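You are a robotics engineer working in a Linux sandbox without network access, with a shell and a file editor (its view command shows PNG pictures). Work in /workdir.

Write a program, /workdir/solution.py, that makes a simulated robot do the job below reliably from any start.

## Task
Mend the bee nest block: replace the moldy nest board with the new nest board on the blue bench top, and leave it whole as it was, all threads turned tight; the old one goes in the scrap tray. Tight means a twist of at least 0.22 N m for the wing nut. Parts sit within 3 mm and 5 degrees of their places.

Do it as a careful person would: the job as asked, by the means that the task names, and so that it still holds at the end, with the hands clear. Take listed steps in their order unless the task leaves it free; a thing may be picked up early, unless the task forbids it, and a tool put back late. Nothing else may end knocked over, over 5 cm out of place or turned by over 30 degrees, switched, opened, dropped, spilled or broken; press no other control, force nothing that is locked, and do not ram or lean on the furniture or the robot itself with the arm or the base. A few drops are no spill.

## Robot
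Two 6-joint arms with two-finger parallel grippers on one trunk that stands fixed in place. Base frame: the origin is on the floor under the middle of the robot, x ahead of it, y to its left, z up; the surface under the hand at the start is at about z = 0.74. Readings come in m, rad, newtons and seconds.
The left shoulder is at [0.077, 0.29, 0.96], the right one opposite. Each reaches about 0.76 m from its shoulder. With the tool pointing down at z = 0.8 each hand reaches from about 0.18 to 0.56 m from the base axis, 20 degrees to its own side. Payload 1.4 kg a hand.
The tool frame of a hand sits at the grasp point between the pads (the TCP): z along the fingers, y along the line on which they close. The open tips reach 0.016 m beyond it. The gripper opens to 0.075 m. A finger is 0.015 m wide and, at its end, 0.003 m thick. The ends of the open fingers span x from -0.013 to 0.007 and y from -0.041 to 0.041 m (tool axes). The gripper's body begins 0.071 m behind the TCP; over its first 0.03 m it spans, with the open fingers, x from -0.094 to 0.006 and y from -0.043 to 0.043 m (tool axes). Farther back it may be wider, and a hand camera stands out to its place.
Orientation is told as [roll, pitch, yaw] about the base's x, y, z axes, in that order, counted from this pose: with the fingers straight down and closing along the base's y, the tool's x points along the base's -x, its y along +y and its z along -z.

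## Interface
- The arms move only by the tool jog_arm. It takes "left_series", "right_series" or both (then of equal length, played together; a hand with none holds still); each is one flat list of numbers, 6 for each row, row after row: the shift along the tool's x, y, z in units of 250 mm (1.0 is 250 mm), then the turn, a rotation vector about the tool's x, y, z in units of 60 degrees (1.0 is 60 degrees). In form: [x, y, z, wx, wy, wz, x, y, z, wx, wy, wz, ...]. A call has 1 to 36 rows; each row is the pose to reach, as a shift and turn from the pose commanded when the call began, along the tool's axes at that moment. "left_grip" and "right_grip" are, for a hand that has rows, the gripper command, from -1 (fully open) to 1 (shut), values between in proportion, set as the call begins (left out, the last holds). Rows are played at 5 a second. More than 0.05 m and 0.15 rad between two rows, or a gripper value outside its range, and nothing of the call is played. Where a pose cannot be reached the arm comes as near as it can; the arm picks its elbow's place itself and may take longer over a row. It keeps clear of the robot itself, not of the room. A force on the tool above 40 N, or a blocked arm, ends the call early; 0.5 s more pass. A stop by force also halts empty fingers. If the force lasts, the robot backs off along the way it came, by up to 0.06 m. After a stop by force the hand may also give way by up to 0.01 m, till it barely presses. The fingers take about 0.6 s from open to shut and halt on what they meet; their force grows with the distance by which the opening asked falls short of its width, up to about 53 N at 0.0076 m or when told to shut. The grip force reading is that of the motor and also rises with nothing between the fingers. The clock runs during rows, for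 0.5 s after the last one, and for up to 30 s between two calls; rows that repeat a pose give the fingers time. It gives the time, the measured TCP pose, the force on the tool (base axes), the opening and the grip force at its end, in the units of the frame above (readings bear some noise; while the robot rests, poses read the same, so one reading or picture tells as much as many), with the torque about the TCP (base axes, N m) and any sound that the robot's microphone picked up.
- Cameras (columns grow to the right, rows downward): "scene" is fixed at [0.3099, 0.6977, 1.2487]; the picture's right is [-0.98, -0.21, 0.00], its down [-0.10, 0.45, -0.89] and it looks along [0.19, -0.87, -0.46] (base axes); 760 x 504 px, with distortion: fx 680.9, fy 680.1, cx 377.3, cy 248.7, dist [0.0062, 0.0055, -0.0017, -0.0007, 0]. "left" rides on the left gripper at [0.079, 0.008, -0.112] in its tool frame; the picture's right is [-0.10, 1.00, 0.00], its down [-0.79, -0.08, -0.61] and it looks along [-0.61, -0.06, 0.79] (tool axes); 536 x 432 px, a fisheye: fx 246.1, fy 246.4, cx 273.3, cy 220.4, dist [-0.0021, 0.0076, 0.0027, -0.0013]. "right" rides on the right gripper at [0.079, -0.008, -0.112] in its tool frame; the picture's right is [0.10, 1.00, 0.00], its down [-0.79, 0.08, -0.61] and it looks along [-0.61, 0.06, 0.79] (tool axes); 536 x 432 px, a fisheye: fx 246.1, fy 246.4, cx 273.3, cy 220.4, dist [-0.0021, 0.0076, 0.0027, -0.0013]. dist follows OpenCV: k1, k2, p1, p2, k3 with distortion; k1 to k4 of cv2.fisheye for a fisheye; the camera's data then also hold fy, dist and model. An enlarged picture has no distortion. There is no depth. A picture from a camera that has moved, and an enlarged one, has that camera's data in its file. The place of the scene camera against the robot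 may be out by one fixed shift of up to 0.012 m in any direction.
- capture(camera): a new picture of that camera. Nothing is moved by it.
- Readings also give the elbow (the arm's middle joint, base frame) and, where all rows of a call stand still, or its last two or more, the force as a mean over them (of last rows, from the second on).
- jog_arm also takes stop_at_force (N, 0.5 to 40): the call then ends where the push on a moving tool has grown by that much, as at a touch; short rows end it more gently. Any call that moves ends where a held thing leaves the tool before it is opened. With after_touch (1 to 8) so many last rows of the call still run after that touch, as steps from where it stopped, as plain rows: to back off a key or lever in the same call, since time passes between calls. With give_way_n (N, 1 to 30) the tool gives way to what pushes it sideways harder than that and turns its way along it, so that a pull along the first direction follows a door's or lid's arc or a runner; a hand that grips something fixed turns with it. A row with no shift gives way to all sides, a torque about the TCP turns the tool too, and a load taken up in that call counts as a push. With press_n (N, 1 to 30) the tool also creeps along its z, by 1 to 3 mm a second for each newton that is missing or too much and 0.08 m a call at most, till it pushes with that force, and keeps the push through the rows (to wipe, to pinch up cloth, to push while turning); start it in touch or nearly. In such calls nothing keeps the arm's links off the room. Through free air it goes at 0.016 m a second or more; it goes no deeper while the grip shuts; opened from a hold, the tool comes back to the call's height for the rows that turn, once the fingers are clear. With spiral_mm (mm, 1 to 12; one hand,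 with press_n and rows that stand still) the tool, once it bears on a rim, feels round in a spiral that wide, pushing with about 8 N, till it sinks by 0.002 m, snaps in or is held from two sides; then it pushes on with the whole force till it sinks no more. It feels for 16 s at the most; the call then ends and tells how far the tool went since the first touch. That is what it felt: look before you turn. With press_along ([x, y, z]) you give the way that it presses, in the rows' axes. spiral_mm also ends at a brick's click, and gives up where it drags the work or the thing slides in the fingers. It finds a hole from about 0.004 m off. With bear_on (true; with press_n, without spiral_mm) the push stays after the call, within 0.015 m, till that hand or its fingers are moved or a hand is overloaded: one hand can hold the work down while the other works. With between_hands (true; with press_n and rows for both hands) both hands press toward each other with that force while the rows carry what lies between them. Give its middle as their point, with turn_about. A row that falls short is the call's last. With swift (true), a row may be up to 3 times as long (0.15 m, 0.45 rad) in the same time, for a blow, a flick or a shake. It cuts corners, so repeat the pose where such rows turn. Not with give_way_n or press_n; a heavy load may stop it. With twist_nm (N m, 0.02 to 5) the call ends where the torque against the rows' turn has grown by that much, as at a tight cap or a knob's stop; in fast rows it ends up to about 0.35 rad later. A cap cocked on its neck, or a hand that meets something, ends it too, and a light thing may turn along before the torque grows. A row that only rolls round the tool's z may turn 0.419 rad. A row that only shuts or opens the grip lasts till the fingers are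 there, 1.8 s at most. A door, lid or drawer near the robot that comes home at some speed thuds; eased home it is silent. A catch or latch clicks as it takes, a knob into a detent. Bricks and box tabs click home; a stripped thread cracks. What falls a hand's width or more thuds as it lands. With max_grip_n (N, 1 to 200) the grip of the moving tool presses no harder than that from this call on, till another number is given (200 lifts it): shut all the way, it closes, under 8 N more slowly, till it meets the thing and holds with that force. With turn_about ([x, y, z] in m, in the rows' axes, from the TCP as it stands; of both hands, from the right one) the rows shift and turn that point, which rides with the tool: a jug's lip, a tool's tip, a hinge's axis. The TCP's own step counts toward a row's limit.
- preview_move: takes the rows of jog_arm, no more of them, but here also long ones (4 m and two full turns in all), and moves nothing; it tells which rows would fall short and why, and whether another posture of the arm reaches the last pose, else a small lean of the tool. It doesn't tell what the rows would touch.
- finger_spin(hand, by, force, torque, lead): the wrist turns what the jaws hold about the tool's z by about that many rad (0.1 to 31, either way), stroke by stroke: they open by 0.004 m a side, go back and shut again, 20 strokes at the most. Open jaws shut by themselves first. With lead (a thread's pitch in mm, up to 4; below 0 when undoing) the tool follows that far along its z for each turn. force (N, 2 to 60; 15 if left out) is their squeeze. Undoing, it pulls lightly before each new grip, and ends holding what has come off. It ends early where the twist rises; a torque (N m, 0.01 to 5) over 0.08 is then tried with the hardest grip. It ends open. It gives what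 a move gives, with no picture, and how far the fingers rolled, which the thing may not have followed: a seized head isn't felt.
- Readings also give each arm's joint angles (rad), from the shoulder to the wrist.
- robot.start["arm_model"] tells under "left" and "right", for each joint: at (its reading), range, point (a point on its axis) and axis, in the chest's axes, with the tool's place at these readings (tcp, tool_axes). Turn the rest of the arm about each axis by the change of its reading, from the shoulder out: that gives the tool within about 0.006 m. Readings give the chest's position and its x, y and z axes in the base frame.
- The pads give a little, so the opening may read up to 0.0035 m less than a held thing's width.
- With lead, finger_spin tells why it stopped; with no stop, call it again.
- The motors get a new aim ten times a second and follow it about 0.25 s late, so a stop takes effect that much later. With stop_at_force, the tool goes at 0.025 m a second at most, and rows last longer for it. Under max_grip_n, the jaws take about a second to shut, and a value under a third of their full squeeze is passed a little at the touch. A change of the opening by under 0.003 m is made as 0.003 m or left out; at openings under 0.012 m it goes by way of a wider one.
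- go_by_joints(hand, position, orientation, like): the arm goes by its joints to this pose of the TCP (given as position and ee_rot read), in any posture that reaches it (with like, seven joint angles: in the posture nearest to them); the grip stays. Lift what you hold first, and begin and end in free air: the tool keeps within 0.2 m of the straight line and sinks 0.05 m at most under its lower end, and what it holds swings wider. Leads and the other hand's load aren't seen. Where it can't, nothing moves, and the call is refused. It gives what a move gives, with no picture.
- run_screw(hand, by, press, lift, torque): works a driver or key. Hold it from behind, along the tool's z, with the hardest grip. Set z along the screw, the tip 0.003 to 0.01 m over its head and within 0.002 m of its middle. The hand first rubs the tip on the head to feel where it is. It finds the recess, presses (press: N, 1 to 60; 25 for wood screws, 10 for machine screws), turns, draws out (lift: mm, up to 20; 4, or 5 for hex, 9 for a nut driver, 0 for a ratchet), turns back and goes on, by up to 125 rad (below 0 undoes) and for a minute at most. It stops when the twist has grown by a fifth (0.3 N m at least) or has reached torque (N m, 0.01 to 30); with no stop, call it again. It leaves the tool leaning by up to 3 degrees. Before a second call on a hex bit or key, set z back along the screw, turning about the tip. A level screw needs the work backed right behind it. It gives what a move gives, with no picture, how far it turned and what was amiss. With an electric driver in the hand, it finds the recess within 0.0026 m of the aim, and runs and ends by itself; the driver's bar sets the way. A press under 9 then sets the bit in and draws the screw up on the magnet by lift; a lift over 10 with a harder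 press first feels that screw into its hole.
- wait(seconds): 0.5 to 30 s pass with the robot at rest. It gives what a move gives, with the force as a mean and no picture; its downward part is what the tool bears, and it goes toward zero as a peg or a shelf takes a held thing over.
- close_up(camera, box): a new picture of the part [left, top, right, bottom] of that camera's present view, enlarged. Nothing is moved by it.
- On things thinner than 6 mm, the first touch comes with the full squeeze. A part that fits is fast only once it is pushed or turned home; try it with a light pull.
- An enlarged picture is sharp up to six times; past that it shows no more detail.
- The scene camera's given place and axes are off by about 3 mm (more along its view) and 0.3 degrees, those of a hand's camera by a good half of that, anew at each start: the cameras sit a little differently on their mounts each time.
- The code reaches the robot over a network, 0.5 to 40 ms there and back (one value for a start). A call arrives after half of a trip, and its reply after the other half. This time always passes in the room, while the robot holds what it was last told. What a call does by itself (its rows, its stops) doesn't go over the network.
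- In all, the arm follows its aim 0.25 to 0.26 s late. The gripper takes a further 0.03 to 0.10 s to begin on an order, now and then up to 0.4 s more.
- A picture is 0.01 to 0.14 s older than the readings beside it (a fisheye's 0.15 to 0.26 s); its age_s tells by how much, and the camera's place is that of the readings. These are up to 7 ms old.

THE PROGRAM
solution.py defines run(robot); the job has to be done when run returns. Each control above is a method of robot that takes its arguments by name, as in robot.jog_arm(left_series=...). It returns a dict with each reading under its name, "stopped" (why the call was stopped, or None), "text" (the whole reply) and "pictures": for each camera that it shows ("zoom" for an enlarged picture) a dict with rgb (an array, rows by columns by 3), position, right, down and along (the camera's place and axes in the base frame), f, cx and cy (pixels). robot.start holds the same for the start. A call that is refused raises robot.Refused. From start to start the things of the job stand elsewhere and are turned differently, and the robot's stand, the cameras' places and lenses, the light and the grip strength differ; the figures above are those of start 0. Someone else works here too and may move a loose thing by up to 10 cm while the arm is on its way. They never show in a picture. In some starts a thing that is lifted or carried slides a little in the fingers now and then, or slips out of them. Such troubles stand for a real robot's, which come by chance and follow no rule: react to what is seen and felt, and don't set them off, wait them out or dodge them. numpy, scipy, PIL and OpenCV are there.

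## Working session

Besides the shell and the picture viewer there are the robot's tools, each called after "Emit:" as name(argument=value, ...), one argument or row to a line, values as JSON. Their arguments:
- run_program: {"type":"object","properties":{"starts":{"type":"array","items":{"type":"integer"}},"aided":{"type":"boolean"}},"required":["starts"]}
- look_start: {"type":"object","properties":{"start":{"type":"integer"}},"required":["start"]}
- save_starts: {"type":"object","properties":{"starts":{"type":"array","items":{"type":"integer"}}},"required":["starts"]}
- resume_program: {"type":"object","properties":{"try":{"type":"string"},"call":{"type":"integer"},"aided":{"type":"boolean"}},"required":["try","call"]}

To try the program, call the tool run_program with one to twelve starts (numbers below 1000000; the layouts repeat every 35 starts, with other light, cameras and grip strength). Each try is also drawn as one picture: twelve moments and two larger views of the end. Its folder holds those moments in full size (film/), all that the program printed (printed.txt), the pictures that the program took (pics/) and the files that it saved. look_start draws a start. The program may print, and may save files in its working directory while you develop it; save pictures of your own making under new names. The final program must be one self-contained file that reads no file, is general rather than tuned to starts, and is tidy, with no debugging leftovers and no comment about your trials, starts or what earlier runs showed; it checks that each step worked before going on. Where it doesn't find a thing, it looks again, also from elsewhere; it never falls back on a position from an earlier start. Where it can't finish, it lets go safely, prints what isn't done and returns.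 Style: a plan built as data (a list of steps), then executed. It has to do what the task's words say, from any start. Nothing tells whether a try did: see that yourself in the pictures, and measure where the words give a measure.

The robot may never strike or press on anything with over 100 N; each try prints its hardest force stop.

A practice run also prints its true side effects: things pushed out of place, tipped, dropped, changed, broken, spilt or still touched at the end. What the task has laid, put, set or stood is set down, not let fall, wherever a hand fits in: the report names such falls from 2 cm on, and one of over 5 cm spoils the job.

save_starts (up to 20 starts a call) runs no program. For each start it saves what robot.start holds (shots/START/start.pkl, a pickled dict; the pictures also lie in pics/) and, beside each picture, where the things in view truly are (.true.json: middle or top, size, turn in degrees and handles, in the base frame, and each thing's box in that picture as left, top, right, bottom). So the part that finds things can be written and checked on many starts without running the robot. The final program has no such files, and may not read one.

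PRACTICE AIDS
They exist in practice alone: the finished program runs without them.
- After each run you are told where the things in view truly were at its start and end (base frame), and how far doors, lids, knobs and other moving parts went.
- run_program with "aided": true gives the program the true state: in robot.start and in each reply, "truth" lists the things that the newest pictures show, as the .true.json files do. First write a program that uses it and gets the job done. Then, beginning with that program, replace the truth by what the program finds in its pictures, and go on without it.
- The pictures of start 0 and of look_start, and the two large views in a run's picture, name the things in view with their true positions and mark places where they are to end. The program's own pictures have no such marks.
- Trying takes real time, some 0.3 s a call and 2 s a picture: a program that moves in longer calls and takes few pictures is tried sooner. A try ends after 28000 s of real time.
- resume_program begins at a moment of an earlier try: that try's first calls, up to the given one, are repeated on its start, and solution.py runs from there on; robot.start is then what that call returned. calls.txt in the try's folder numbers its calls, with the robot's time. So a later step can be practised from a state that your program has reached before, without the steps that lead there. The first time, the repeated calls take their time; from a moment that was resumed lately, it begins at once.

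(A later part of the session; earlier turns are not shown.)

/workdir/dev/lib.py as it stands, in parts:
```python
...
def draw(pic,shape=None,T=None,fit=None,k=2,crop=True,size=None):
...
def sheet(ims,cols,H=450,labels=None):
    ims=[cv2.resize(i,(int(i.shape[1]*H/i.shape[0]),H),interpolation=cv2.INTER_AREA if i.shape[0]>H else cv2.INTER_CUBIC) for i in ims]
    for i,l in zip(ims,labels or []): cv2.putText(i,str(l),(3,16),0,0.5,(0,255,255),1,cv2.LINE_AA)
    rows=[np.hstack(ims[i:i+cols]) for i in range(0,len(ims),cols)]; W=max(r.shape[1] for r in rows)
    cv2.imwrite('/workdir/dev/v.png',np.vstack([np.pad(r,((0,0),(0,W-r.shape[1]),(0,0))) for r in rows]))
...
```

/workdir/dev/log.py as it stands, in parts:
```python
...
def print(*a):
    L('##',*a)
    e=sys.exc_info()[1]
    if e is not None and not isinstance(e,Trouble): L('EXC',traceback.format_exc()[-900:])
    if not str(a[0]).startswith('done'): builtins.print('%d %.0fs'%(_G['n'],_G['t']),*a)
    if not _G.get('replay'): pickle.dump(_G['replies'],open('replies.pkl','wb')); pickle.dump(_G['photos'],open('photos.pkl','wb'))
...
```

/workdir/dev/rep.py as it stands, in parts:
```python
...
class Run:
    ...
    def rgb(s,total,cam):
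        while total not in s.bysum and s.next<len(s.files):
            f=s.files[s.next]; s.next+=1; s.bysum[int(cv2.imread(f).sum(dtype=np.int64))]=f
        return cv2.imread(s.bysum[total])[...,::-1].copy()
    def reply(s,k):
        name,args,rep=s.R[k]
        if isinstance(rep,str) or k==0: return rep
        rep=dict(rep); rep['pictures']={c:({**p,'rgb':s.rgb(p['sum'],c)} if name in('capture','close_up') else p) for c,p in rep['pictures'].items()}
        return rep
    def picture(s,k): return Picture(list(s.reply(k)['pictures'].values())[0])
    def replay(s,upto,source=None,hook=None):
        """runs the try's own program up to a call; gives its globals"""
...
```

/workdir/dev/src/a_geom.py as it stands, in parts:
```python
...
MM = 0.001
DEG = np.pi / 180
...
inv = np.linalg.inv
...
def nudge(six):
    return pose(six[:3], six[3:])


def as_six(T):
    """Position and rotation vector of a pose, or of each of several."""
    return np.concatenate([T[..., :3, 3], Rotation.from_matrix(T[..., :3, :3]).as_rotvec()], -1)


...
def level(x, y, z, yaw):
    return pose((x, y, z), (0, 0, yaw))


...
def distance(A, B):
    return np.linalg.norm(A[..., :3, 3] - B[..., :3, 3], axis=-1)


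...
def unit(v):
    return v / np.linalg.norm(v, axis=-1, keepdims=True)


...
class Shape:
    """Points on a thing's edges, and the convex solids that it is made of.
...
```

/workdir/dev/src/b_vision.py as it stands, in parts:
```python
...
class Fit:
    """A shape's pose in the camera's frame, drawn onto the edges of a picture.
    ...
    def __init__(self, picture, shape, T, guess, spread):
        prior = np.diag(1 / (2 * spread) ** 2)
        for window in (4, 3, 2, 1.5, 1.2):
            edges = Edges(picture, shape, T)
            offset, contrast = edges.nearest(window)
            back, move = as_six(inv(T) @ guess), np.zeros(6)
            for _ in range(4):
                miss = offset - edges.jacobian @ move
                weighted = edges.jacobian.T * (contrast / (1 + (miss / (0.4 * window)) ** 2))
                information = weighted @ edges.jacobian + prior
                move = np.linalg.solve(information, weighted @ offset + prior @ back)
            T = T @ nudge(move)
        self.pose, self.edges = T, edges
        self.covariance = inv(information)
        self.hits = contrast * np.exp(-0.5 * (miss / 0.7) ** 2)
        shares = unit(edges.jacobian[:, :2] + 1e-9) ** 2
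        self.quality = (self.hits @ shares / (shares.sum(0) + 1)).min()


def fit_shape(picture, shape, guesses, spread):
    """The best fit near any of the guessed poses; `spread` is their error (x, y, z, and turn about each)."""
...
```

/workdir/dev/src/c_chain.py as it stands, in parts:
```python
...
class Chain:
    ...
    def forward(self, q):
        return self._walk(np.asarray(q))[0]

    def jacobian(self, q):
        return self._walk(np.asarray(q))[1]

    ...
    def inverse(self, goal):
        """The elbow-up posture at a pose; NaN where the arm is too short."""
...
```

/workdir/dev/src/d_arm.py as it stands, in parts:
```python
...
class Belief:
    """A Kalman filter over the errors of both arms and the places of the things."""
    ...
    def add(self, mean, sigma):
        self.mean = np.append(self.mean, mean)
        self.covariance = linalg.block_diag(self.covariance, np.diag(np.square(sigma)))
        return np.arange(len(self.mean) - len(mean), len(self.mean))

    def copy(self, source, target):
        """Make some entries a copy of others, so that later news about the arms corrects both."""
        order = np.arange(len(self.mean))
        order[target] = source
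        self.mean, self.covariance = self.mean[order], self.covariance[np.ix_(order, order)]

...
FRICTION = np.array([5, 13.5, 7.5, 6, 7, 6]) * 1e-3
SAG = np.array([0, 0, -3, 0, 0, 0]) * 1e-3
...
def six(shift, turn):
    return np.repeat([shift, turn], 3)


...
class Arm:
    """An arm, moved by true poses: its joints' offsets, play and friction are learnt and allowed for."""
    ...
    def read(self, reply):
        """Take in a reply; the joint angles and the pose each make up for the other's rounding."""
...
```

View /workdir/dev/v.png

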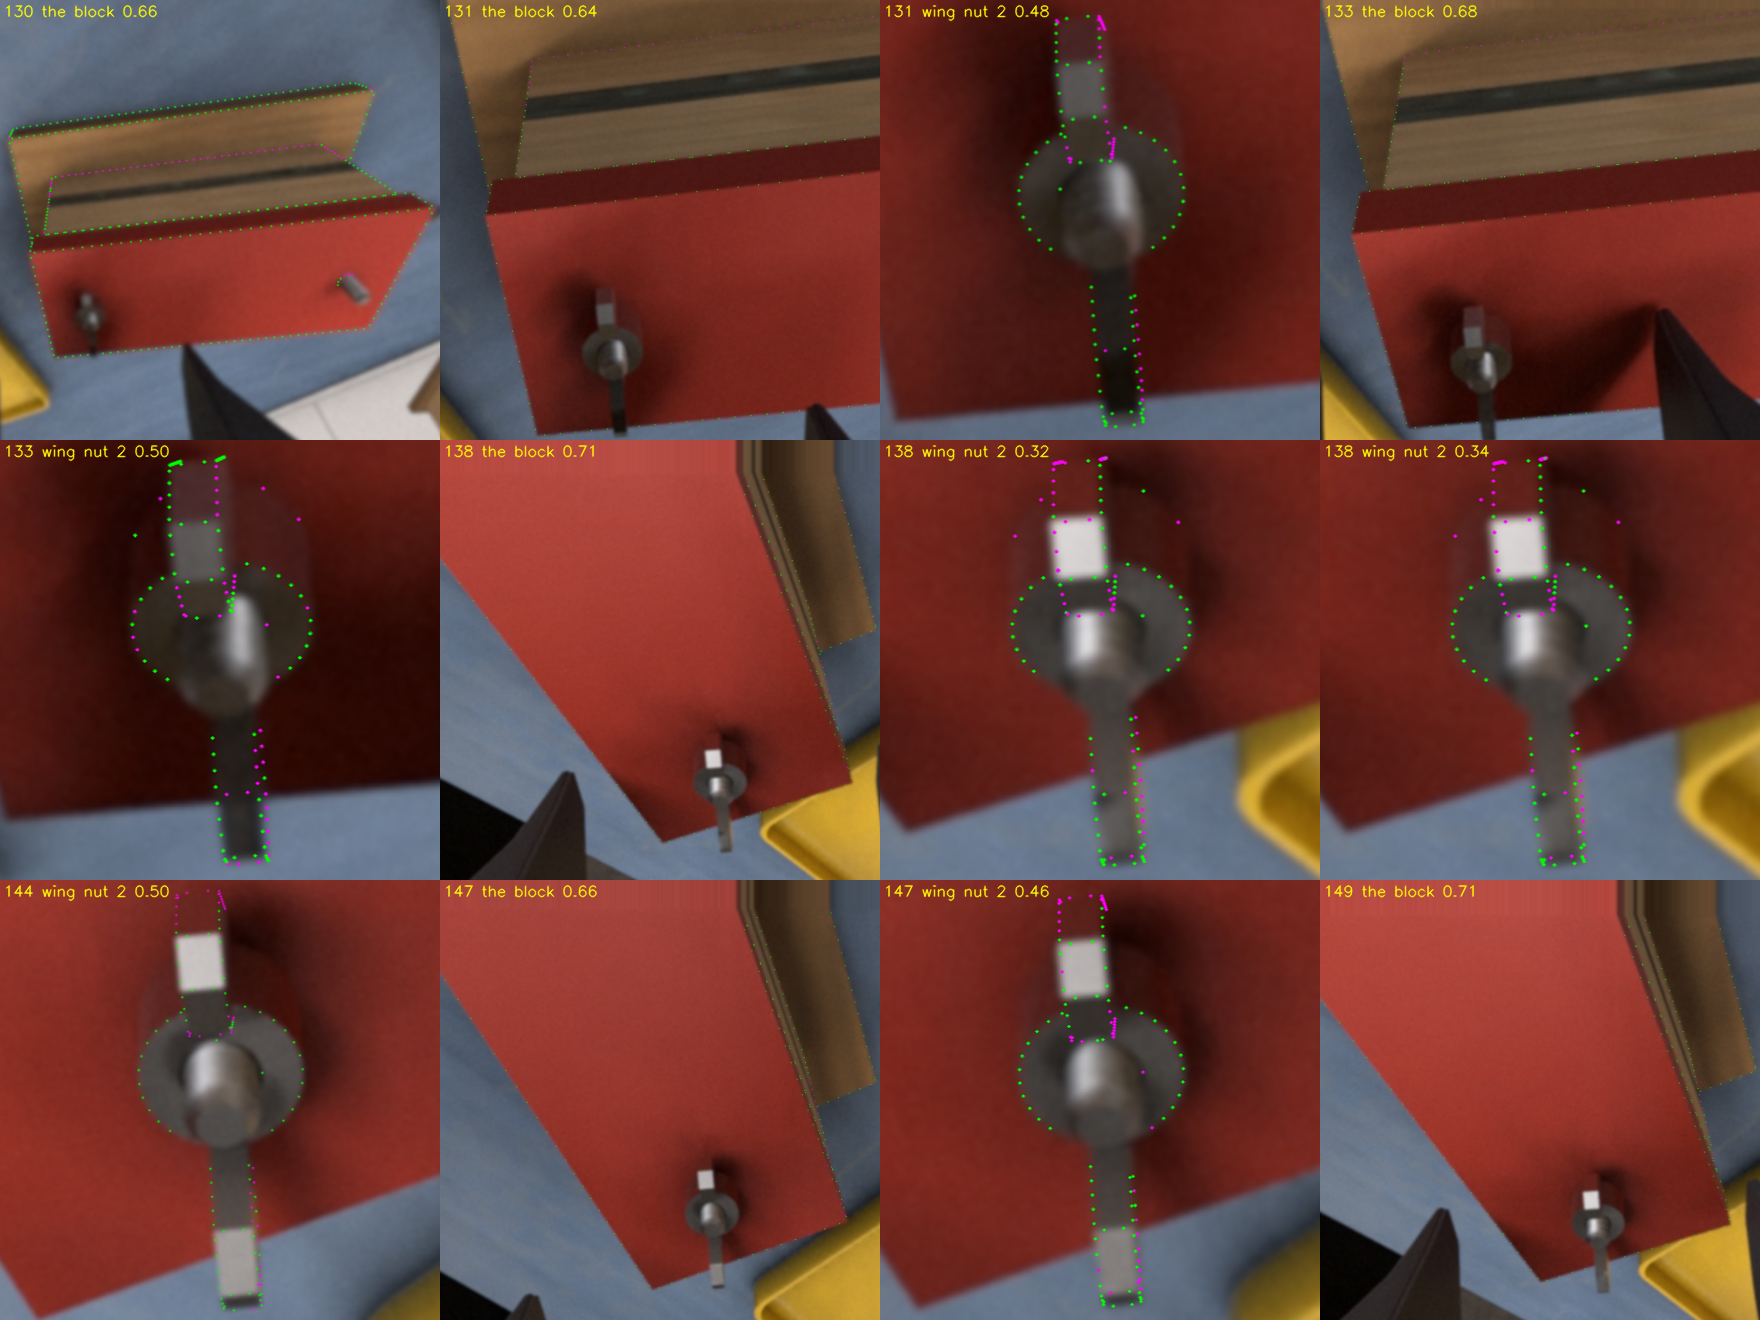

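```bash
cd /workdir/dev; cat > q1.py <<'E'
import re,glob,sys,collections,numpy as np
pat=sys.argv[1]
D=collections.defaultdict(list)
for f in glob.glob(f'/workdir/runs/{pat}*/log.txt'):
    L=open(f).read().split('\n')
    for i,l in enumerate(L):
        m=re.search(r'fit (.*) [lr] q ([\d.]+) n (\d+)',l)
        if not m: continue
        name=re.sub(r' \d','',m[1]); nxt=L[i+1]
        ctx='held' if ' held ' in nxt else 'rod' if 'nut rise' in nxt else 'free?' if 'free?' in nxt else 'learn' if 'learn' in nxt else 'other'
        if ctx=='learn' and 'spot?' in L[i+2]: ctx='spot'
        if 'FAILED' in l: ctx='FAILED'
        D[name,ctx].append((float(m[2]),f.split('/')[3][9:],l.split()[0]))
for k in sorted(D):
    v=sorted(D[k]); q=np.array([x[0] for x in v])
    print(k,len(v),np.percentile(q,[0,1,5,50,100]).round(2), [(x[0],x[1],x[2]) for x in (v[-5:] if k[1]=='FAILED' else v[:3])])
E
python3 q1.py 017
```

```text
('nest board', 'held') 128 [0.68 0.7  0.73 0.8  0.84] [(0.68, '1', '448'), (0.7, '1', '414'), (0.7, '1', '454')]
('nest board', 'learn') 91 [0.66 0.67 0.74 0.86 0.9 ] [(0.66, '1', '337'), (0.67, '1', '402'), (0.74, '26', '409')]
('nest board', 'spot') 1 [0.86 0.86 0.86 0.86 0.86] [(0.86, '7', '379')]
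('the block', 'FAILED') 9 [0.06 0.06 0.06 0.25 0.38] [(0.25, '26', '7'), (0.3, '16', '20'), (0.31, '0', '105'), (0.37, '30', '435'), (0.38, '30', '400')]
('the block', 'free?') 23 [0.44 0.44 0.46 0.63 0.76] [(0.44, '26', '132'), (0.45, '1', '115'), (0.51, '33', '109')]
('the block', 'learn') 1350 [0.38 0.47 0.55 0.7  0.87] [(0.38, '1', '627'), (0.38, '14', '451'), (0.39, '21', '390')]
('the block', 'spot') 132 [0.58 0.59 0.61 0.72 0.88] [(0.58, '1', '176'), (0.59, '7', '324'), (0.6, '1', '143')]
('the moldy board', 'held') 37 [0.61 0.62 0.64 0.71 0.77] [(0.61, '16', '337'), (0.64, '14', '343'), (0.64, '16', '324')]
('the moldy board', 'learn') 11 [0.75 0.75 0.76 0.8  0.81] [(0.75, '16', '345'), (0.76, '14', '350'), (0.78, '33', '346')]
('the new nest board', 'FAILED') 7 [0.02 0.02 0.02 0.13 0.54] [(0.04, '7', '325'), (0.13, '16', '8'), (0.14, '16', '10'), (0.39, '16', '9'), (0.54, '30', '350')]
('the new nest board', 'held') 35 [0.54 0.57 0.67 0.78 0.84] [(0.54, '30', '351'), (0.62, '30', '339'), (0.69, '1', '386')]
('the new nest board', 'learn') 33 [0.75 0.75 0.77 0.82 0.87] [(0.75, '1', '376'), (0.76, '30', '333'), (0.77, '1', '372')]
('the new nest board', 'spot') 13 [0.75 0.75 0.76 0.85 0.91] [(0.75, '1', '8'), (0.76, '11', '8'), (0.78, '4', '8')]
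('the roof', 'FAILED') 3 [0.02 0.02 0.02 0.02 0.07] [(0.02, '26', '464'), (0.02, '26', '465'), (0.07, '26', '471')]
('the roof', 'held') 60 [0.77 0.77 0.78 0.89 0.92] [(0.77, '1', '280'), (0.77, '1', '477'), (0.78, '1', '479')]
('the roof', 'learn') 50 [0.76 0.76 0.78 0.87 0.91] [(0.76, '1', '467'), (0.77, '1', '469'), (0.78, '1', '289')]
('the roof', 'spot') 2 [0.8  0.8  0.8  0.84 0.88] [(0.8, '30', '454'), (0.88, '26', '472')]
('the scrap tray', 'learn') 11 [0.78 0.78 0.78 0.85 0.92] [(0.78, '26', '345'), (0.79, '33', '336'), (0.8, '1', '360')]
('the scrap tray', 'spot') 12 [0.78 0.79 0.81 0.86 0.92] [(0.78, '4', '9'), (0.83, '30', '9'), (0.84, '0', '9')]
('wing nut', 'FAILED') 435 [0.01 0.01 0.01 0.2  0.45] [(0.43, '16', '172'), (0.44, '1', '259'), (0.44, '1', '575'), (0.44, '1', '592'), (0.45, '1', '819')]
('wing nut', 'held') 130 [0.37 0.4  0.47 0.61 0.76] [(0.37, '1', '506'), (0.4, '1', '260'), (0.4, '1', '618')]
('wing nut', 'learn') 106 [0.37 0.4  0.47 0.62 0.73] [(0.37, '1', '614'), (0.4, '1', '500'), (0.44, '1', '498')]
('wing nut', 'other') 4 [0.5  0.5  0.5  0.51 0.54] [(0.5, '1', '144'), (0.5, '1', '155'), (0.52, '1', '166')]
('wing nut', 'rod') 788 [0.38 0.42 0.49 0.66 0.81] [(0.38, '1', '187'), (0.39, '1', '182'), (0.39, '1', '563')]
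```

```bash
cd /workdir/dev; cat > r6.py <<'E'
# collect all fits of a try
from rep import *
name=sys.argv[1]; r=Run(name); out=[]
def hook(G):
    g=G['_G']
    def h(s,arm,thing,T,spread,b,res):
        if b:
            k=max(i for i,x in enumerate(g['replies']) if x[0] in('capture','close_up'))
            out.append(dict(k=k,name=thing.name,kind=thing.kind,held=thing.base is arm,onblock=thing.base is s.block,marks=b[2].marks,solids=b[2].solids,guess=b[3],spread=spread,pose=b[0].pose,q=b[0].quality,ok=res is not None))
    g['hook']=h
r.replay(10**6,hook=hook); pickle.dump(out,open(f'/tmp/fits_{name}.pkl','wb'))
E
export OMP_NUM_THREADS=1 OPENBLAS_NUM_THREADS=1; (for s in 1 14 16; do python3 r6.py 017_start$s >/dev/null; done) & (for s in 21 30 0; do python3 r6.py 017_start$s > /dev/null; done); wait; ls -la /tmp/fits_*
```

```text
-rw-r--r-- 1 agent agent 12718285 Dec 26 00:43 /tmp/fits_017_start0.pkl
-rw-r--r-- 1 agent agent 12554614 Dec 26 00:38 /tmp/fits_017_start1.pkl
-rw-r--r-- 1 agent agent 12303513 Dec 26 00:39 /tmp/fits_017_start14.pkl
-rw-r--r-- 1 agent agent 12385646 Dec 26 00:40 /tmp/fits_017_start16.pkl
-rw-r--r-- 1 agent agent 11126909 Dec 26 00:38 /tmp/fits_017_start21.pkl
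-rw-r--r-- 1 agent agent 11496958 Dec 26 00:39 /tmp/fits_017_start30.pkl
```

```bash
cd /workdir/dev; cat > a.py <<'E'
from rep import *
ims=[];lab=[]
for s,ks in ((1,[627,506,614]),(14,[451]),(21,[390]),(30,[400,435,350])):
    r=Run(f'017_start{s}'); F=pickle.load(open(f'/tmp/fits_017_start{s}.pkl','rb'))
    for k in ks:
        f=min((f for f in F if f['k']==k),key=lambda f:f['q']); pic=r.picture(k)
        fit=Fit(pic,Shape(f['marks'],f['solids']),f['pose'],f['guess'],f['spread'])
        sh=unit(fit.edges.jacobian[:, :2] + 1e-9) ** 2
        ims.append(draw(pic,fit=fit,k=1,crop=False)); lab.append('%d %d %s %.2f %s %s'%(s,k,f['name'][-8:],f['q'],(fit.hits@sh/(sh.sum(0)+1)).round(2),sh.sum(0).round()))
sheet(ims,4,H=480,labels=lab); print(lab, pic.rgb.shape)
E
python3 a.py
```

```text
['1 627 he block 0.38 [0.38 0.56] [ 17. 266.]', '1 506 ng nut 1 0.37 [0.45 0.37] [48. 87.]', '1 614 ng nut 2 0.37 [0.38 0.45] [ 48. 104.]', '14 451 he block 0.38 [0.43 0.79] [151. 334.]', '21 390 he block 0.39 [0.44 0.79] [151. 327.]', '30 400 he block 0.38 [0.39 0.79] [152. 326.]', '30 435 he block 0.37 [0.39 0.78] [154. 331.]', '30 350 st board 0.54 [0.54 0.75] [ 41. 196.]'] (536, 536, 3)
```

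View /workdir/dev/v.png

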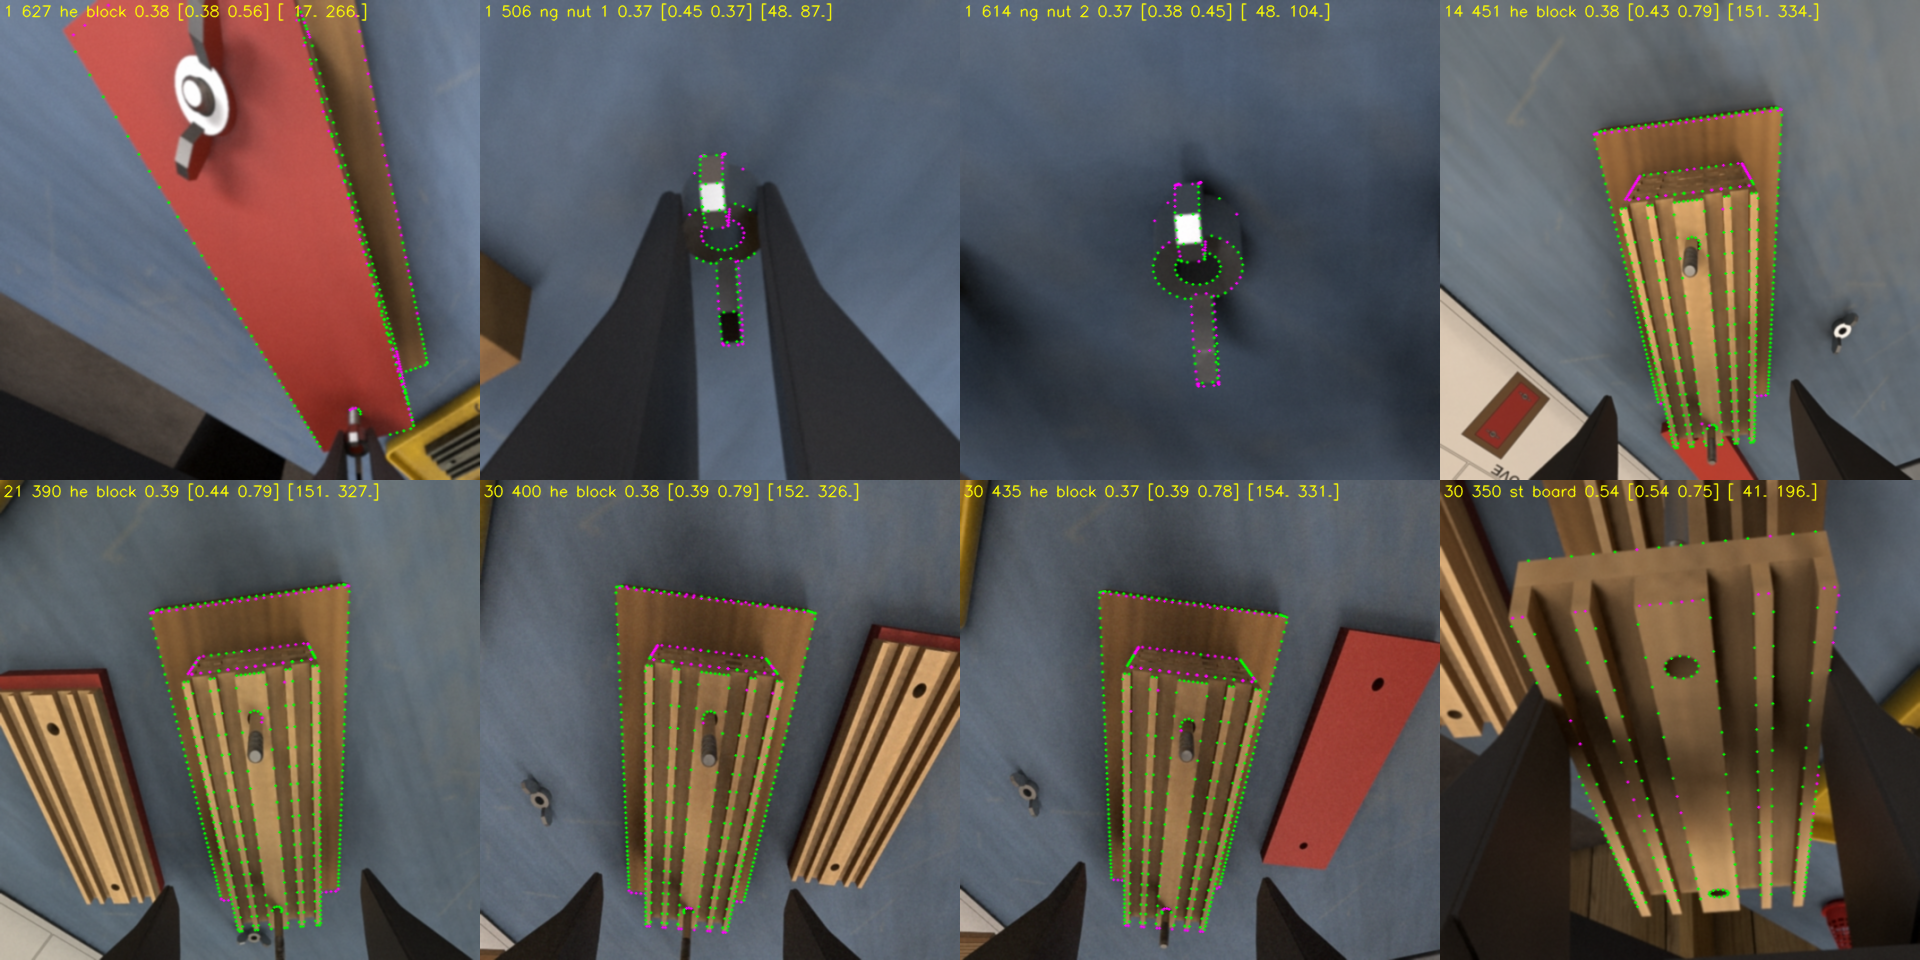

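```bash
cd /workdir/dev; cat > q2.py <<'E'
from rep import *
rng=np.random.default_rng(0)
src=open('src/b_vision.py').read().replace("self.hits = contrast","self.miss,self.contrast=miss,contrast; self.hits = contrast"); exec(src)
def quals(fit):
    sh=unit(fit.edges.jacobian[:, :2] + 1e-9) ** 2
    return [((np.sqrt(fit.contrast) if rt else fit.contrast)*np.exp(-.5*(fit.miss/t)**2)@sh/(sh.sum(0)+1)).min() for rt in (0,1) for t in (.7,1.0,1.4)]
out=[]
for s in map(int,sys.argv[1:]):
    r=Run(f'017_start{s}'); F=pickle.load(open(f'/tmp/fits_017_start{s}.pkl','rb'))
    F=[f for f in F if f['q']>0.28 and f['k']>25 and not(s==0 and f['k']>110)]; seen=set()
    for f in F:
        if (f['k'],f['kind']) in seen: continue
        seen.add((f['k'],f['kind']))
        if f['q']>0.6 and rng.random()>0.3: continue
        pic=r.picture(f['k']); sh=Shape(f['marks'],f['solids'])
        fit=Fit(pic,sh,f['pose'],f['guess'],f['spread']); out.append((f['kind'],1,s,f['k'],quals(fit)))
        a=rng.uniform(0,7); nut=f['kind']=='nut'
        if nut: G=f['pose']@(level(0,0,0,rng.uniform(.7,2.4)) if rng.random()<.6 else level(.012*np.cos(a),.012*np.sin(a),0,0)); sp=f['spread']
        else: G=f['pose']@level(*rng.uniform(.02,.05)*np.array([np.cos(a),np.sin(a)*rng.integers(2)]),0,rng.normal()*.1*rng.integers(2)); sp=np.array([6*MM,6*MM,2*MM,.01,.01,.06])
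        w=fit_shape(pic,sh,[G],sp)
        if w and (distance(w.pose,f['pose'])>4*MM or np.linalg.norm(as_six(inv(w.pose)@f['pose'])[3:])>.3 and nut): out.append((f['kind'],0,s,f['k'],quals(w)))
pickle.dump(out,open('/tmp/q2_%s.pkl'%sys.argv[1],'wb'))
E
export OMP_NUM_THREADS=1 OPENBLAS_NUM_THREADS=1; python3 q2.py 1 14 0 & python3 q2.py 21 30 16; wait; cat > a.py <<'E'
import pickle,glob,numpy as np
np.set_printoptions(precision=2,suppress=True)
O=sum((pickle.load(open(f,'rb')) for f in glob.glob('/tmp/q2_*.pkl')),[])
for kind in ('foot','board','roof','nut'):
    t=np.array([o[4] for o in O if o[0]==kind and o[1]]); w=np.array([o[4] for o in O if o[0]==kind and not o[1]])
    print(kind,len(t),len(w)); print(' true min',t.min(0),'5%',np.percentile(t,5,axis=0),'50%',np.median(t,0)); print(' wrong max',w.max(0),'95%',np.percentile(w,95,axis=0))
E
python3 a.py
```

```text
foot 265 205
 true min [0.32 0.39 0.4  0.37 0.49 0.5 ] 5% [0.46 0.53 0.58 0.51 0.59 0.66] 50% [0.6  0.66 0.7  0.69 0.74 0.77]
 wrong max [0.47 0.49 0.51 0.51 0.55 0.59] 95% [0.37 0.4  0.43 0.44 0.47 0.53]
board 45 39
 true min [0.54 0.57 0.58 0.63 0.66 0.68] 5% [0.62 0.68 0.72 0.66 0.74 0.79] 50% [0.8  0.84 0.85 0.84 0.88 0.89]
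 wrong max [0.3  0.32 0.33 0.36 0.38 0.42] 95% [0.27 0.28 0.3  0.33 0.35 0.38]
roof 17 14
 true min [0.67 0.77 0.84 0.69 0.8  0.87] 5% [0.75 0.81 0.84 0.78 0.85 0.89] 50% [0.87 0.88 0.89 0.91 0.93 0.93]
 wrong max [0.24 0.25 0.28 0.27 0.3  0.36] 95% [0.24 0.25 0.27 0.27 0.3  0.34]
nut 270 138
 true min [0.3  0.36 0.42 0.38 0.45 0.52] 5% [0.4  0.45 0.49 0.48 0.56 0.61] 50% [0.56 0.62 0.66 0.64 0.7  0.75]
 wrong max [0.33 0.36 0.38 0.4  0.44 0.48] 95% [0.23 0.27 0.3  0.3  0.36 0.41]
```

```bash
cd /workdir/dev; cat > r7.py <<'E'
# collect the joints' lag after each free move; no vision needed: rebuilds commands from the rows
from rep import *
out=[]
for name in sys.argv[1:]:
    r=Run(name); st=r.R[0][2]
    class Rb: start=st
    B=Belief(); arms={s:Arm(Rb,s,B) for s in('left','right')}; cmd={}
    for k,(n,a,rep) in enumerate(r.R[1:],1):
        if isinstance(rep,str): continue
        if n=='go_by_joints':
            s=a['hand']; cmd[s]=np.delete(a['like'],2); arms[s].read(rep)
        if n=='jog_arm':
            s='left' if 'left_series' in a else 'right'; A=arms[s]; rows=np.reshape(a[s+'_series'],(-1,6))*six(.25,60*DEG)
            Q=A.chain.inverse(np.array([A.chain.forward(cmd[s])@nudge(x) for x in rows]))
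            before=A.motors; A.read(rep)
            if not np.isnan(Q).any():
                out.append(dict(run=name,k=k,side=s,Q=Q,prev=cmd[s],before=before,after=A.motors,grip=a.get(s+'_grip'),w=rep[s+'_width'],F=rep[s+'_force'],tool=A.chain.forward(A.motors),J=A.chain.jacobian(A.motors),stop=rep['stopped']))
                cmd[s]=Q[-1]
pickle.dump(out,open('/tmp/lag.pkl','wb')); print(len(out))
E
time python3 r7.py $(cd ../runs; ls -d 017_*)
```

```text
7643
real	0m26.253s
user	0m24.226s
sys	0m0.238s
```

```bash
cd /workdir/dev; cat > a.py <<'E'
from rep import *
O=pickle.load(open('/tmp/lag.pkl','rb'))
# free moves with open hand
D=[o for o in O if o['w']>0.07 and o['grip'] is None and not o['stop'] and np.linalg.norm(o['F'])<7]
print(len(D))
for j in range(5):
    print('joint',j)
    for lo,hi in((.002,.006),(.006,.015),(.015,.05),(.05,9)):
        row=[]
        for sg in(1,-1):
            S=[o for o in D if lo<sg*(o['after'][j]-o['before'][j])<hi and sg*(o['Q'][-1,j]-o['Q'][max(0,len(o['Q'])-6),j])>=0 and sg*(o['Q'][-1,j]-o['after'][j])>-0.01]
            lag=np.array([o['Q'][-1,j]-o['after'][j] for o in S])*1e3
            # remove per-run mean
            key=[(o['run'],o['side']) for o in S]; m={k:lag[[x==k for x in key]].mean() for k in set(key)}
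            res=lag-np.array([m[k] for k in key])
            row.append('n %4d mean %5.1f sd %4.1f within %4.1f'%(len(S),lag.mean(),lag.std(),res.std()))
        print('  ',lo,hi,' | '.join(row))
# dependence on reach
for j in (0,1,2,3):
  for sg in (1,-1):
    S=[o for o in D if .002<sg*(o['after'][j]-o['before'][j])<.1 and sg*(o['Q'][-1,j]-o['Q'][max(0,len(o['Q'])-6),j])>=0]
    lag=np.array([o['Q'][-1,j]-o['after'][j] for o in S])*1e3; arm=np.array([abs(o['J'][2,max(j,1)]) for o in S])
    qs=np.percentile(arm,[0,10,30,50,70,90,100]); print(j,sg,' '.join('%.2f:%.1f(%.1f)'%(arm[(arm>=a)&(arm<=b)].mean(),lag[(arm>=a)&(arm<=b)].mean(),lag[(arm>=a)&(arm<=b)].std()) for a,b in zip(qs,qs[1:])))
for o in O:
    if o['run']=='017_start7' and 443<=o['k']<=451: print(o['k'],'moved',(o['after']-o['before'])*1e3,'lag',(o['Q'][-1]-o['after'])*1e3)
for o in O:
    if o['run']=='017_start14' and 877<=o['k']<=883: print(o['k'],'moved',(o['after']-o['before'])*1e3,'lag',(o['Q'][-1]-o['after'])*1e3)
E
python3 a.py
```

```text
2432
joint 0
   0.002 0.006 n  149 mean   2.7 sd  3.5 within  3.0 | n  117 mean  -2.1 sd  4.1 within  3.2
   0.006 0.015 n  134 mean   4.6 sd  2.2 within  1.6 | n  128 mean  -4.2 sd  2.2 within  1.9
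   0.015 0.05 n   11 mean   4.0 sd  1.4 within  0.7 | n   14 mean  -3.3 sd  2.4 within  2.0
   0.05 9 n  460 mean   3.7 sd  2.5 within  2.0 | n  516 mean  -4.4 sd  3.2 within  2.9
joint 1
   0.002 0.006 n  171 mean   9.9 sd  4.7 within  3.9 | n  193 mean -14.6 sd  6.4 within  5.6
   0.006 0.015 n  143 mean   9.6 sd  4.7 within  4.3 | n  124 mean -15.0 sd  6.7 within  5.0
   0.015 0.05 n  231 mean  11.0 sd  4.5 within  3.7 | n  115 mean -16.1 sd  4.9 within  3.8
   0.05 9 n  255 mean  10.4 sd  5.6 within  5.1 | n  265 mean -10.4 sd  5.9 within  5.3
joint 2
   0.002 0.006 n  139 mean   7.3 sd  7.8 within  6.1 | n  151 mean  -7.2 sd  5.8 within  4.8
   0.006 0.015 n  223 mean   5.5 sd  5.9 within  5.2 | n  179 mean  -6.2 sd  4.9 within  4.1
   0.015 0.05 n  228 mean   5.8 sd  6.9 within  5.6 | n   87 mean  -5.1 sd  6.5 within  5.3
   0.05 9 n  405 mean   8.2 sd  7.9 within  6.2 | n  335 mean -11.0 sd  7.5 within  7.1
joint 3
   0.002 0.006 n  208 mean   4.3 sd  4.5 within  3.8 | n  115 mean  -6.6 sd  6.0 within  4.9
   0.006 0.015 n  246 mean   2.5 sd  4.3 within  3.5 | n  184 mean  -4.0 sd  5.1 within  4.3
   0.015 0.05 n   52 mean   1.9 sd  5.0 within  4.5 | n   83 mean  -5.8 sd  6.6 within  5.6
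   0.05 9 n  358 mean   7.1 sd  4.8 within  4.3 | n  507 mean  -6.7 sd  5.7 within  5.0
joint 4
   0.002 0.006 n  155 mean   4.8 sd  2.8 within  2.6 | n  177 mean  -5.3 sd  3.2 within  3.0
   0.006 0.015 n   64 mean   4.1 sd  2.0 within  1.4 | n   55 mean  -4.7 sd  1.7 within  1.3
   0.015 0.05 n   40 mean   3.6 sd  4.6 within  3.0 | n   41 mean  -4.9 sd  3.8 within  3.2
   0.05 9 n  438 mean   5.7 sd  2.3 within  2.0 | n  446 mean  -6.1 sd  2.5 within  2.1
0 1 0.26:2.1(4.6) 0.35:2.7(2.4) 0.38:3.6(3.2) 0.42:4.5(2.2) 0.45:3.7(2.1) 0.49:3.9(1.8)
0 -1 0.27:-1.4(3.8) 0.35:-3.4(2.2) 0.38:-3.8(3.0) 0.42:-3.1(2.0) 0.45:-3.3(2.5) 0.49:-3.7(2.5)
1 1 0.26:8.4(4.4) 0.34:8.7(5.8) 0.38:10.4(3.6) 0.42:9.6(4.3) 0.45:11.5(4.3) 0.50:10.2(6.8)
1 -1 0.21:-6.2(7.8) 0.36:-14.2(3.1) 0.41:-14.5(5.0) 0.44:-15.4(4.0) 0.46:-16.6(3.9) 0.50:-21.5(7.7)
2 1 0.18:6.1(4.2) 0.22:4.5(6.9) 0.24:5.4(5.2) 0.25:3.0(7.9) 0.26:7.3(7.5) 0.29:12.8(11.6)
2 -1 0.20:-6.4(5.3) 0.24:-7.9(5.6) 0.25:-8.2(5.0) 0.25:-7.9(6.5) 0.26:-3.9(7.1) 0.28:-7.9(9.1)
3 1 0.00:4.0(4.2) 0.00:4.1(5.0) 0.00:3.9(4.0) 0.01:2.9(5.2) 0.02:1.2(4.3) 0.03:3.2(6.6)
3 -1 0.00:-5.0(5.4) 0.00:-4.4(5.7) 0.00:-5.0(5.1) 0.01:-5.6(5.7) 0.02:-6.4(5.3) 0.05:-10.4(8.2)
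443 moved [ 171.79 -284.52  939.18 -671.72    5.13  122.36] lag [ 2.54 12.1   7.63 -8.22  2.1   3.43]
445 moved [ -2.59  44.16  18.81 -63.07  -5.29  -8.76] lag [ 2.63 11.09  6.02 -5.99 -2.73 -3.12]
447 moved [  0.84  55.83  19.67 -69.79   5.36   6.54] lag [-1.11 10.27  4.52 -9.67  2.49  6.34]
449 moved [ -1.42  -1.81 -15.3   -5.24  -2.08   0.34] lag [  1.07 -13.22  -2.5   -5.19   1.02   6.07]
450 moved [-0.42  1.04 18.24  8.36  0.19  2.27] lag [-0.08 -2.1   1.72  6.15 -0.57  3.8 ]
451 moved [  0.51   0.38 -18.54  -4.36  -0.38  -1.04] lag [-1.05 -1.67 -0.4  -8.59 -0.05 -0.56]
877 moved [  7.89  -6.63 101.7  -96.44  -1.36   2.42] lag [  6.38 -36.79  53.18 -33.62  -3.8    3.11]
879 moved [  1.66  -2.6   85.36 -87.54   1.03  -2.06] lag [  6.12 -30.28  41.27 -28.15   0.26  -1.01]
881 moved [ 1.39 -0.43  3.52 -5.43  0.86  1.81] lag [  5.17 -29.48  39.61 -24.82   0.8    3.83]
882 moved [-1.41 -2.95  8.11 -5.83 -0.54 -0.49] lag [  0.38 -26.33  33.15 -19.52   1.98   4.35]
883 moved [-2.03 -4.76 10.92  6.82 -0.01  1.93] lag [  0.73 -21.49  23.11  -4.43   1.56   2.44]
```

```bash
cd /workdir/dev; cat > a.py <<'E'
from rep import *
O=pickle.load(open('/tmp/lag.pkl','rb'))
D=[o for o in O if o['w']>0.07 and o['grip'] is None and not o['stop'] and np.linalg.norm(o['F'])<7]
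def ways(o):
    Q=np.vstack([o['before'],o['Q']]); w=np.zeros(6)
    for j in range(6):
        d=np.diff(Q[1:,j]); nz=np.nonzero(np.abs(d)>2e-4)[0]
        w[j]=np.sign(d[nz[-1]]) if len(nz) else np.sign(o['after'][j]-o['before'][j])
    return w
for o in D: o['way']=ways(o)
for a,b,lo in((0,0,.5),(.2,.1,.5),(.15,.15,.5),(.15,.15,.2),(.2,.2,.2),(.25,.25,.2),(.3,.2,.2),(.1,.1,.2),(.3,.3,.2),(.2,.3,.2)):
    S={}; E=[]; Es=[]
    for o in D:
        sag,fr=S.setdefault((o['run'],o['side']),[SAG.copy(),FRICTION.copy()])
        mv=np.abs(o['after']-o['before'])>.003
        err=(o['Q'][-1]-o['after']-sag-o['way']*fr)*mv
        e=np.linalg.norm(o['J'][:3]@err); E.append(e)
        if np.linalg.norm(o['J'][:3]@(o['after']-o['before']))<.008: Es.append(e)
        sh=err.clip(-.008,.008); sag+=a*sh; fr[:]=np.clip(fr+b*sh*o['way'],lo*FRICTION,1.6*FRICTION)
    print(a,b,lo,'all',np.percentile(E,[50,90,99])*1e3,'small',len(Es),np.percentile(Es,[50,90,99])*1e3)
E
python3 a.py; cat p1.py
```

```text
0 0 0.5 all [ 1.63  3.89 11.55] small 824 [1.34 3.46 7.09]
0.2 0.1 0.5 all [1.44 3.73 8.57] small 824 [1.19 3.25 5.91]
0.15 0.15 0.5 all [1.43 3.75 8.63] small 824 [1.22 3.32 5.79]
0.15 0.15 0.2 all [1.44 3.82 8.73] small 824 [1.2  3.34 5.93]
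0.2 0.2 0.2 all [1.47 3.82 8.79] small 824 [1.23 3.39 6.  ]
0.25 0.25 0.2 all [1.5  3.85 8.97] small 824 [1.28 3.4  6.04]
0.3 0.2 0.2 all [1.51 3.81 9.03] small 824 [1.26 3.4  6.04]
0.1 0.1 0.2 all [1.42 3.74 8.73] small 824 [1.2  3.16 5.94]
0.3 0.3 0.2 all [1.54 3.89 9.03] small 824 [1.34 3.5  6.25]
0.2 0.3 0.2 all [1.5  3.91 8.91] small 824 [1.29 3.42 6.02]
import sys; sys.path.insert(0,'/workdir/dev'); from lib import *
class Fake: pass
def setup(s):
    r=Fake(); r.start=pickle.load(open(f'/workdir/shots/{s}/start.pkl','rb')); J=Job(r); L=layout(s)
    J.block.move(L['foot']); J.foot.missing=False; J.put(J.new,L['board'],0); J.put(J.tray,L['tray'],0); J.moldy=J.layers[2]; J.new.seat=J.moldy.seat
    M=Map.__new__(Map); bx=L['foot'][0,3]; X,Y=GRID[...,0],GRID[...,1]
    M.bare=(X>bx-.19)&(X<bx+.21)&(Y>-.33)&(Y<.45); M.room=ndimage.distance_transform_edt(M.bare)*CELL; M.gaps=np.full(GRID.shape[:2]+(16,),1.); J.map=M
    return J
def fmt(T): return '(%.0f,%.0f,%.0f)'%(T[0,3]*1e3,T[1,3]*1e3,yaw_of(T)/DEG)
if __name__=='__main__':
  for s in map(int,sys.argv[1:]):
    J=setup(s); t=time.time(); o=f'{s} {fmt(J.block.pose())} wm %.2f'%J.work_merit(J.block.pose())
    W=J.best_work_pose(); o+=' ->%s %.2f'%(((W-J.block.pose())[:2,3]*1e3).round(),J.work_merit(W)); J.block.move(W); o+=' t%.1f'%(time.time()-t)
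    try:
      for n in J.nuts:
        w=Wrench(J,n); n.attach(w.arm,inv(w.grasp)); w.arm.motors=w.arm.chain.inverse(w.tool(QUARTER,.03)); T=J.best_spot(n,arms=[n.base])[3]; J.put(n,T,0); o+=' | n %s %s'%(w.arm.side[0],fmt(T))
      o+=' t%.1f'%(time.time()-t)
      top=None
      for l in J.layers[:2:-1]:
        if top is None: m,a,g,T=J.best_spot(l,(J.block.pose()@l.seat)[None],J.block); o+=' | pile %s'%fmt(T)
        else: u=raised(top.pose(),top.size[2]); m,a,g,T=J.best_transfer(l,np.array([u,turned(u,np.pi)]),top.base)
        o+=' %s%.2f'%(a.side[0],m); J.put(l,T,0); top=l
      o+=' t%.1f'%(time.time()-t)
      spots=np.array([level(x * MM, 0, TRAY_FLOOR, (yaw + flip) * DEG) for flip in (0, 180) for x, yaw in ((0, 0), (12, 0), (-12, 0), (0, 10), (0, -10), (10, 10), (-10, 10),(10, -10), (-10, -10))])
      def bring(p,ts,pl):
        m,a,g,T=J.best_transfer(p,ts,pl); o='%s%.2f'%(a.side[0] if a else '-',m)
        if m<.25:
            d,a,g,S=J.best_spot(p,ts,pl); o+=' via %s%.2f %s'%(a.side[0],d,fmt(S))
            if d>m+.1: J.put(p,S,0); m,a,g,T=J.best_transfer(p,ts,pl); o+=' %s%.2f'%(a.side[0],m)
        return T,o
      T,x=bring(J.moldy,J.tray.pose()@spots,J.tray.base); o+=' | tray '+x; J.put(J.moldy,T,0)
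      for l in [J.new]+J.layers[3:]:
        seat=J.block.pose()@l.seat; T,x=bring(l,np.array([seat,turned(seat,np.pi)] if l is J.new else [seat]),J.block); o+=' | '+x; l.attach(J.block,l.seat)
    except Trouble as e: o+=' !! %s'%e
    print(o,'t%.1f'%(time.time()-t),flush=True)
```

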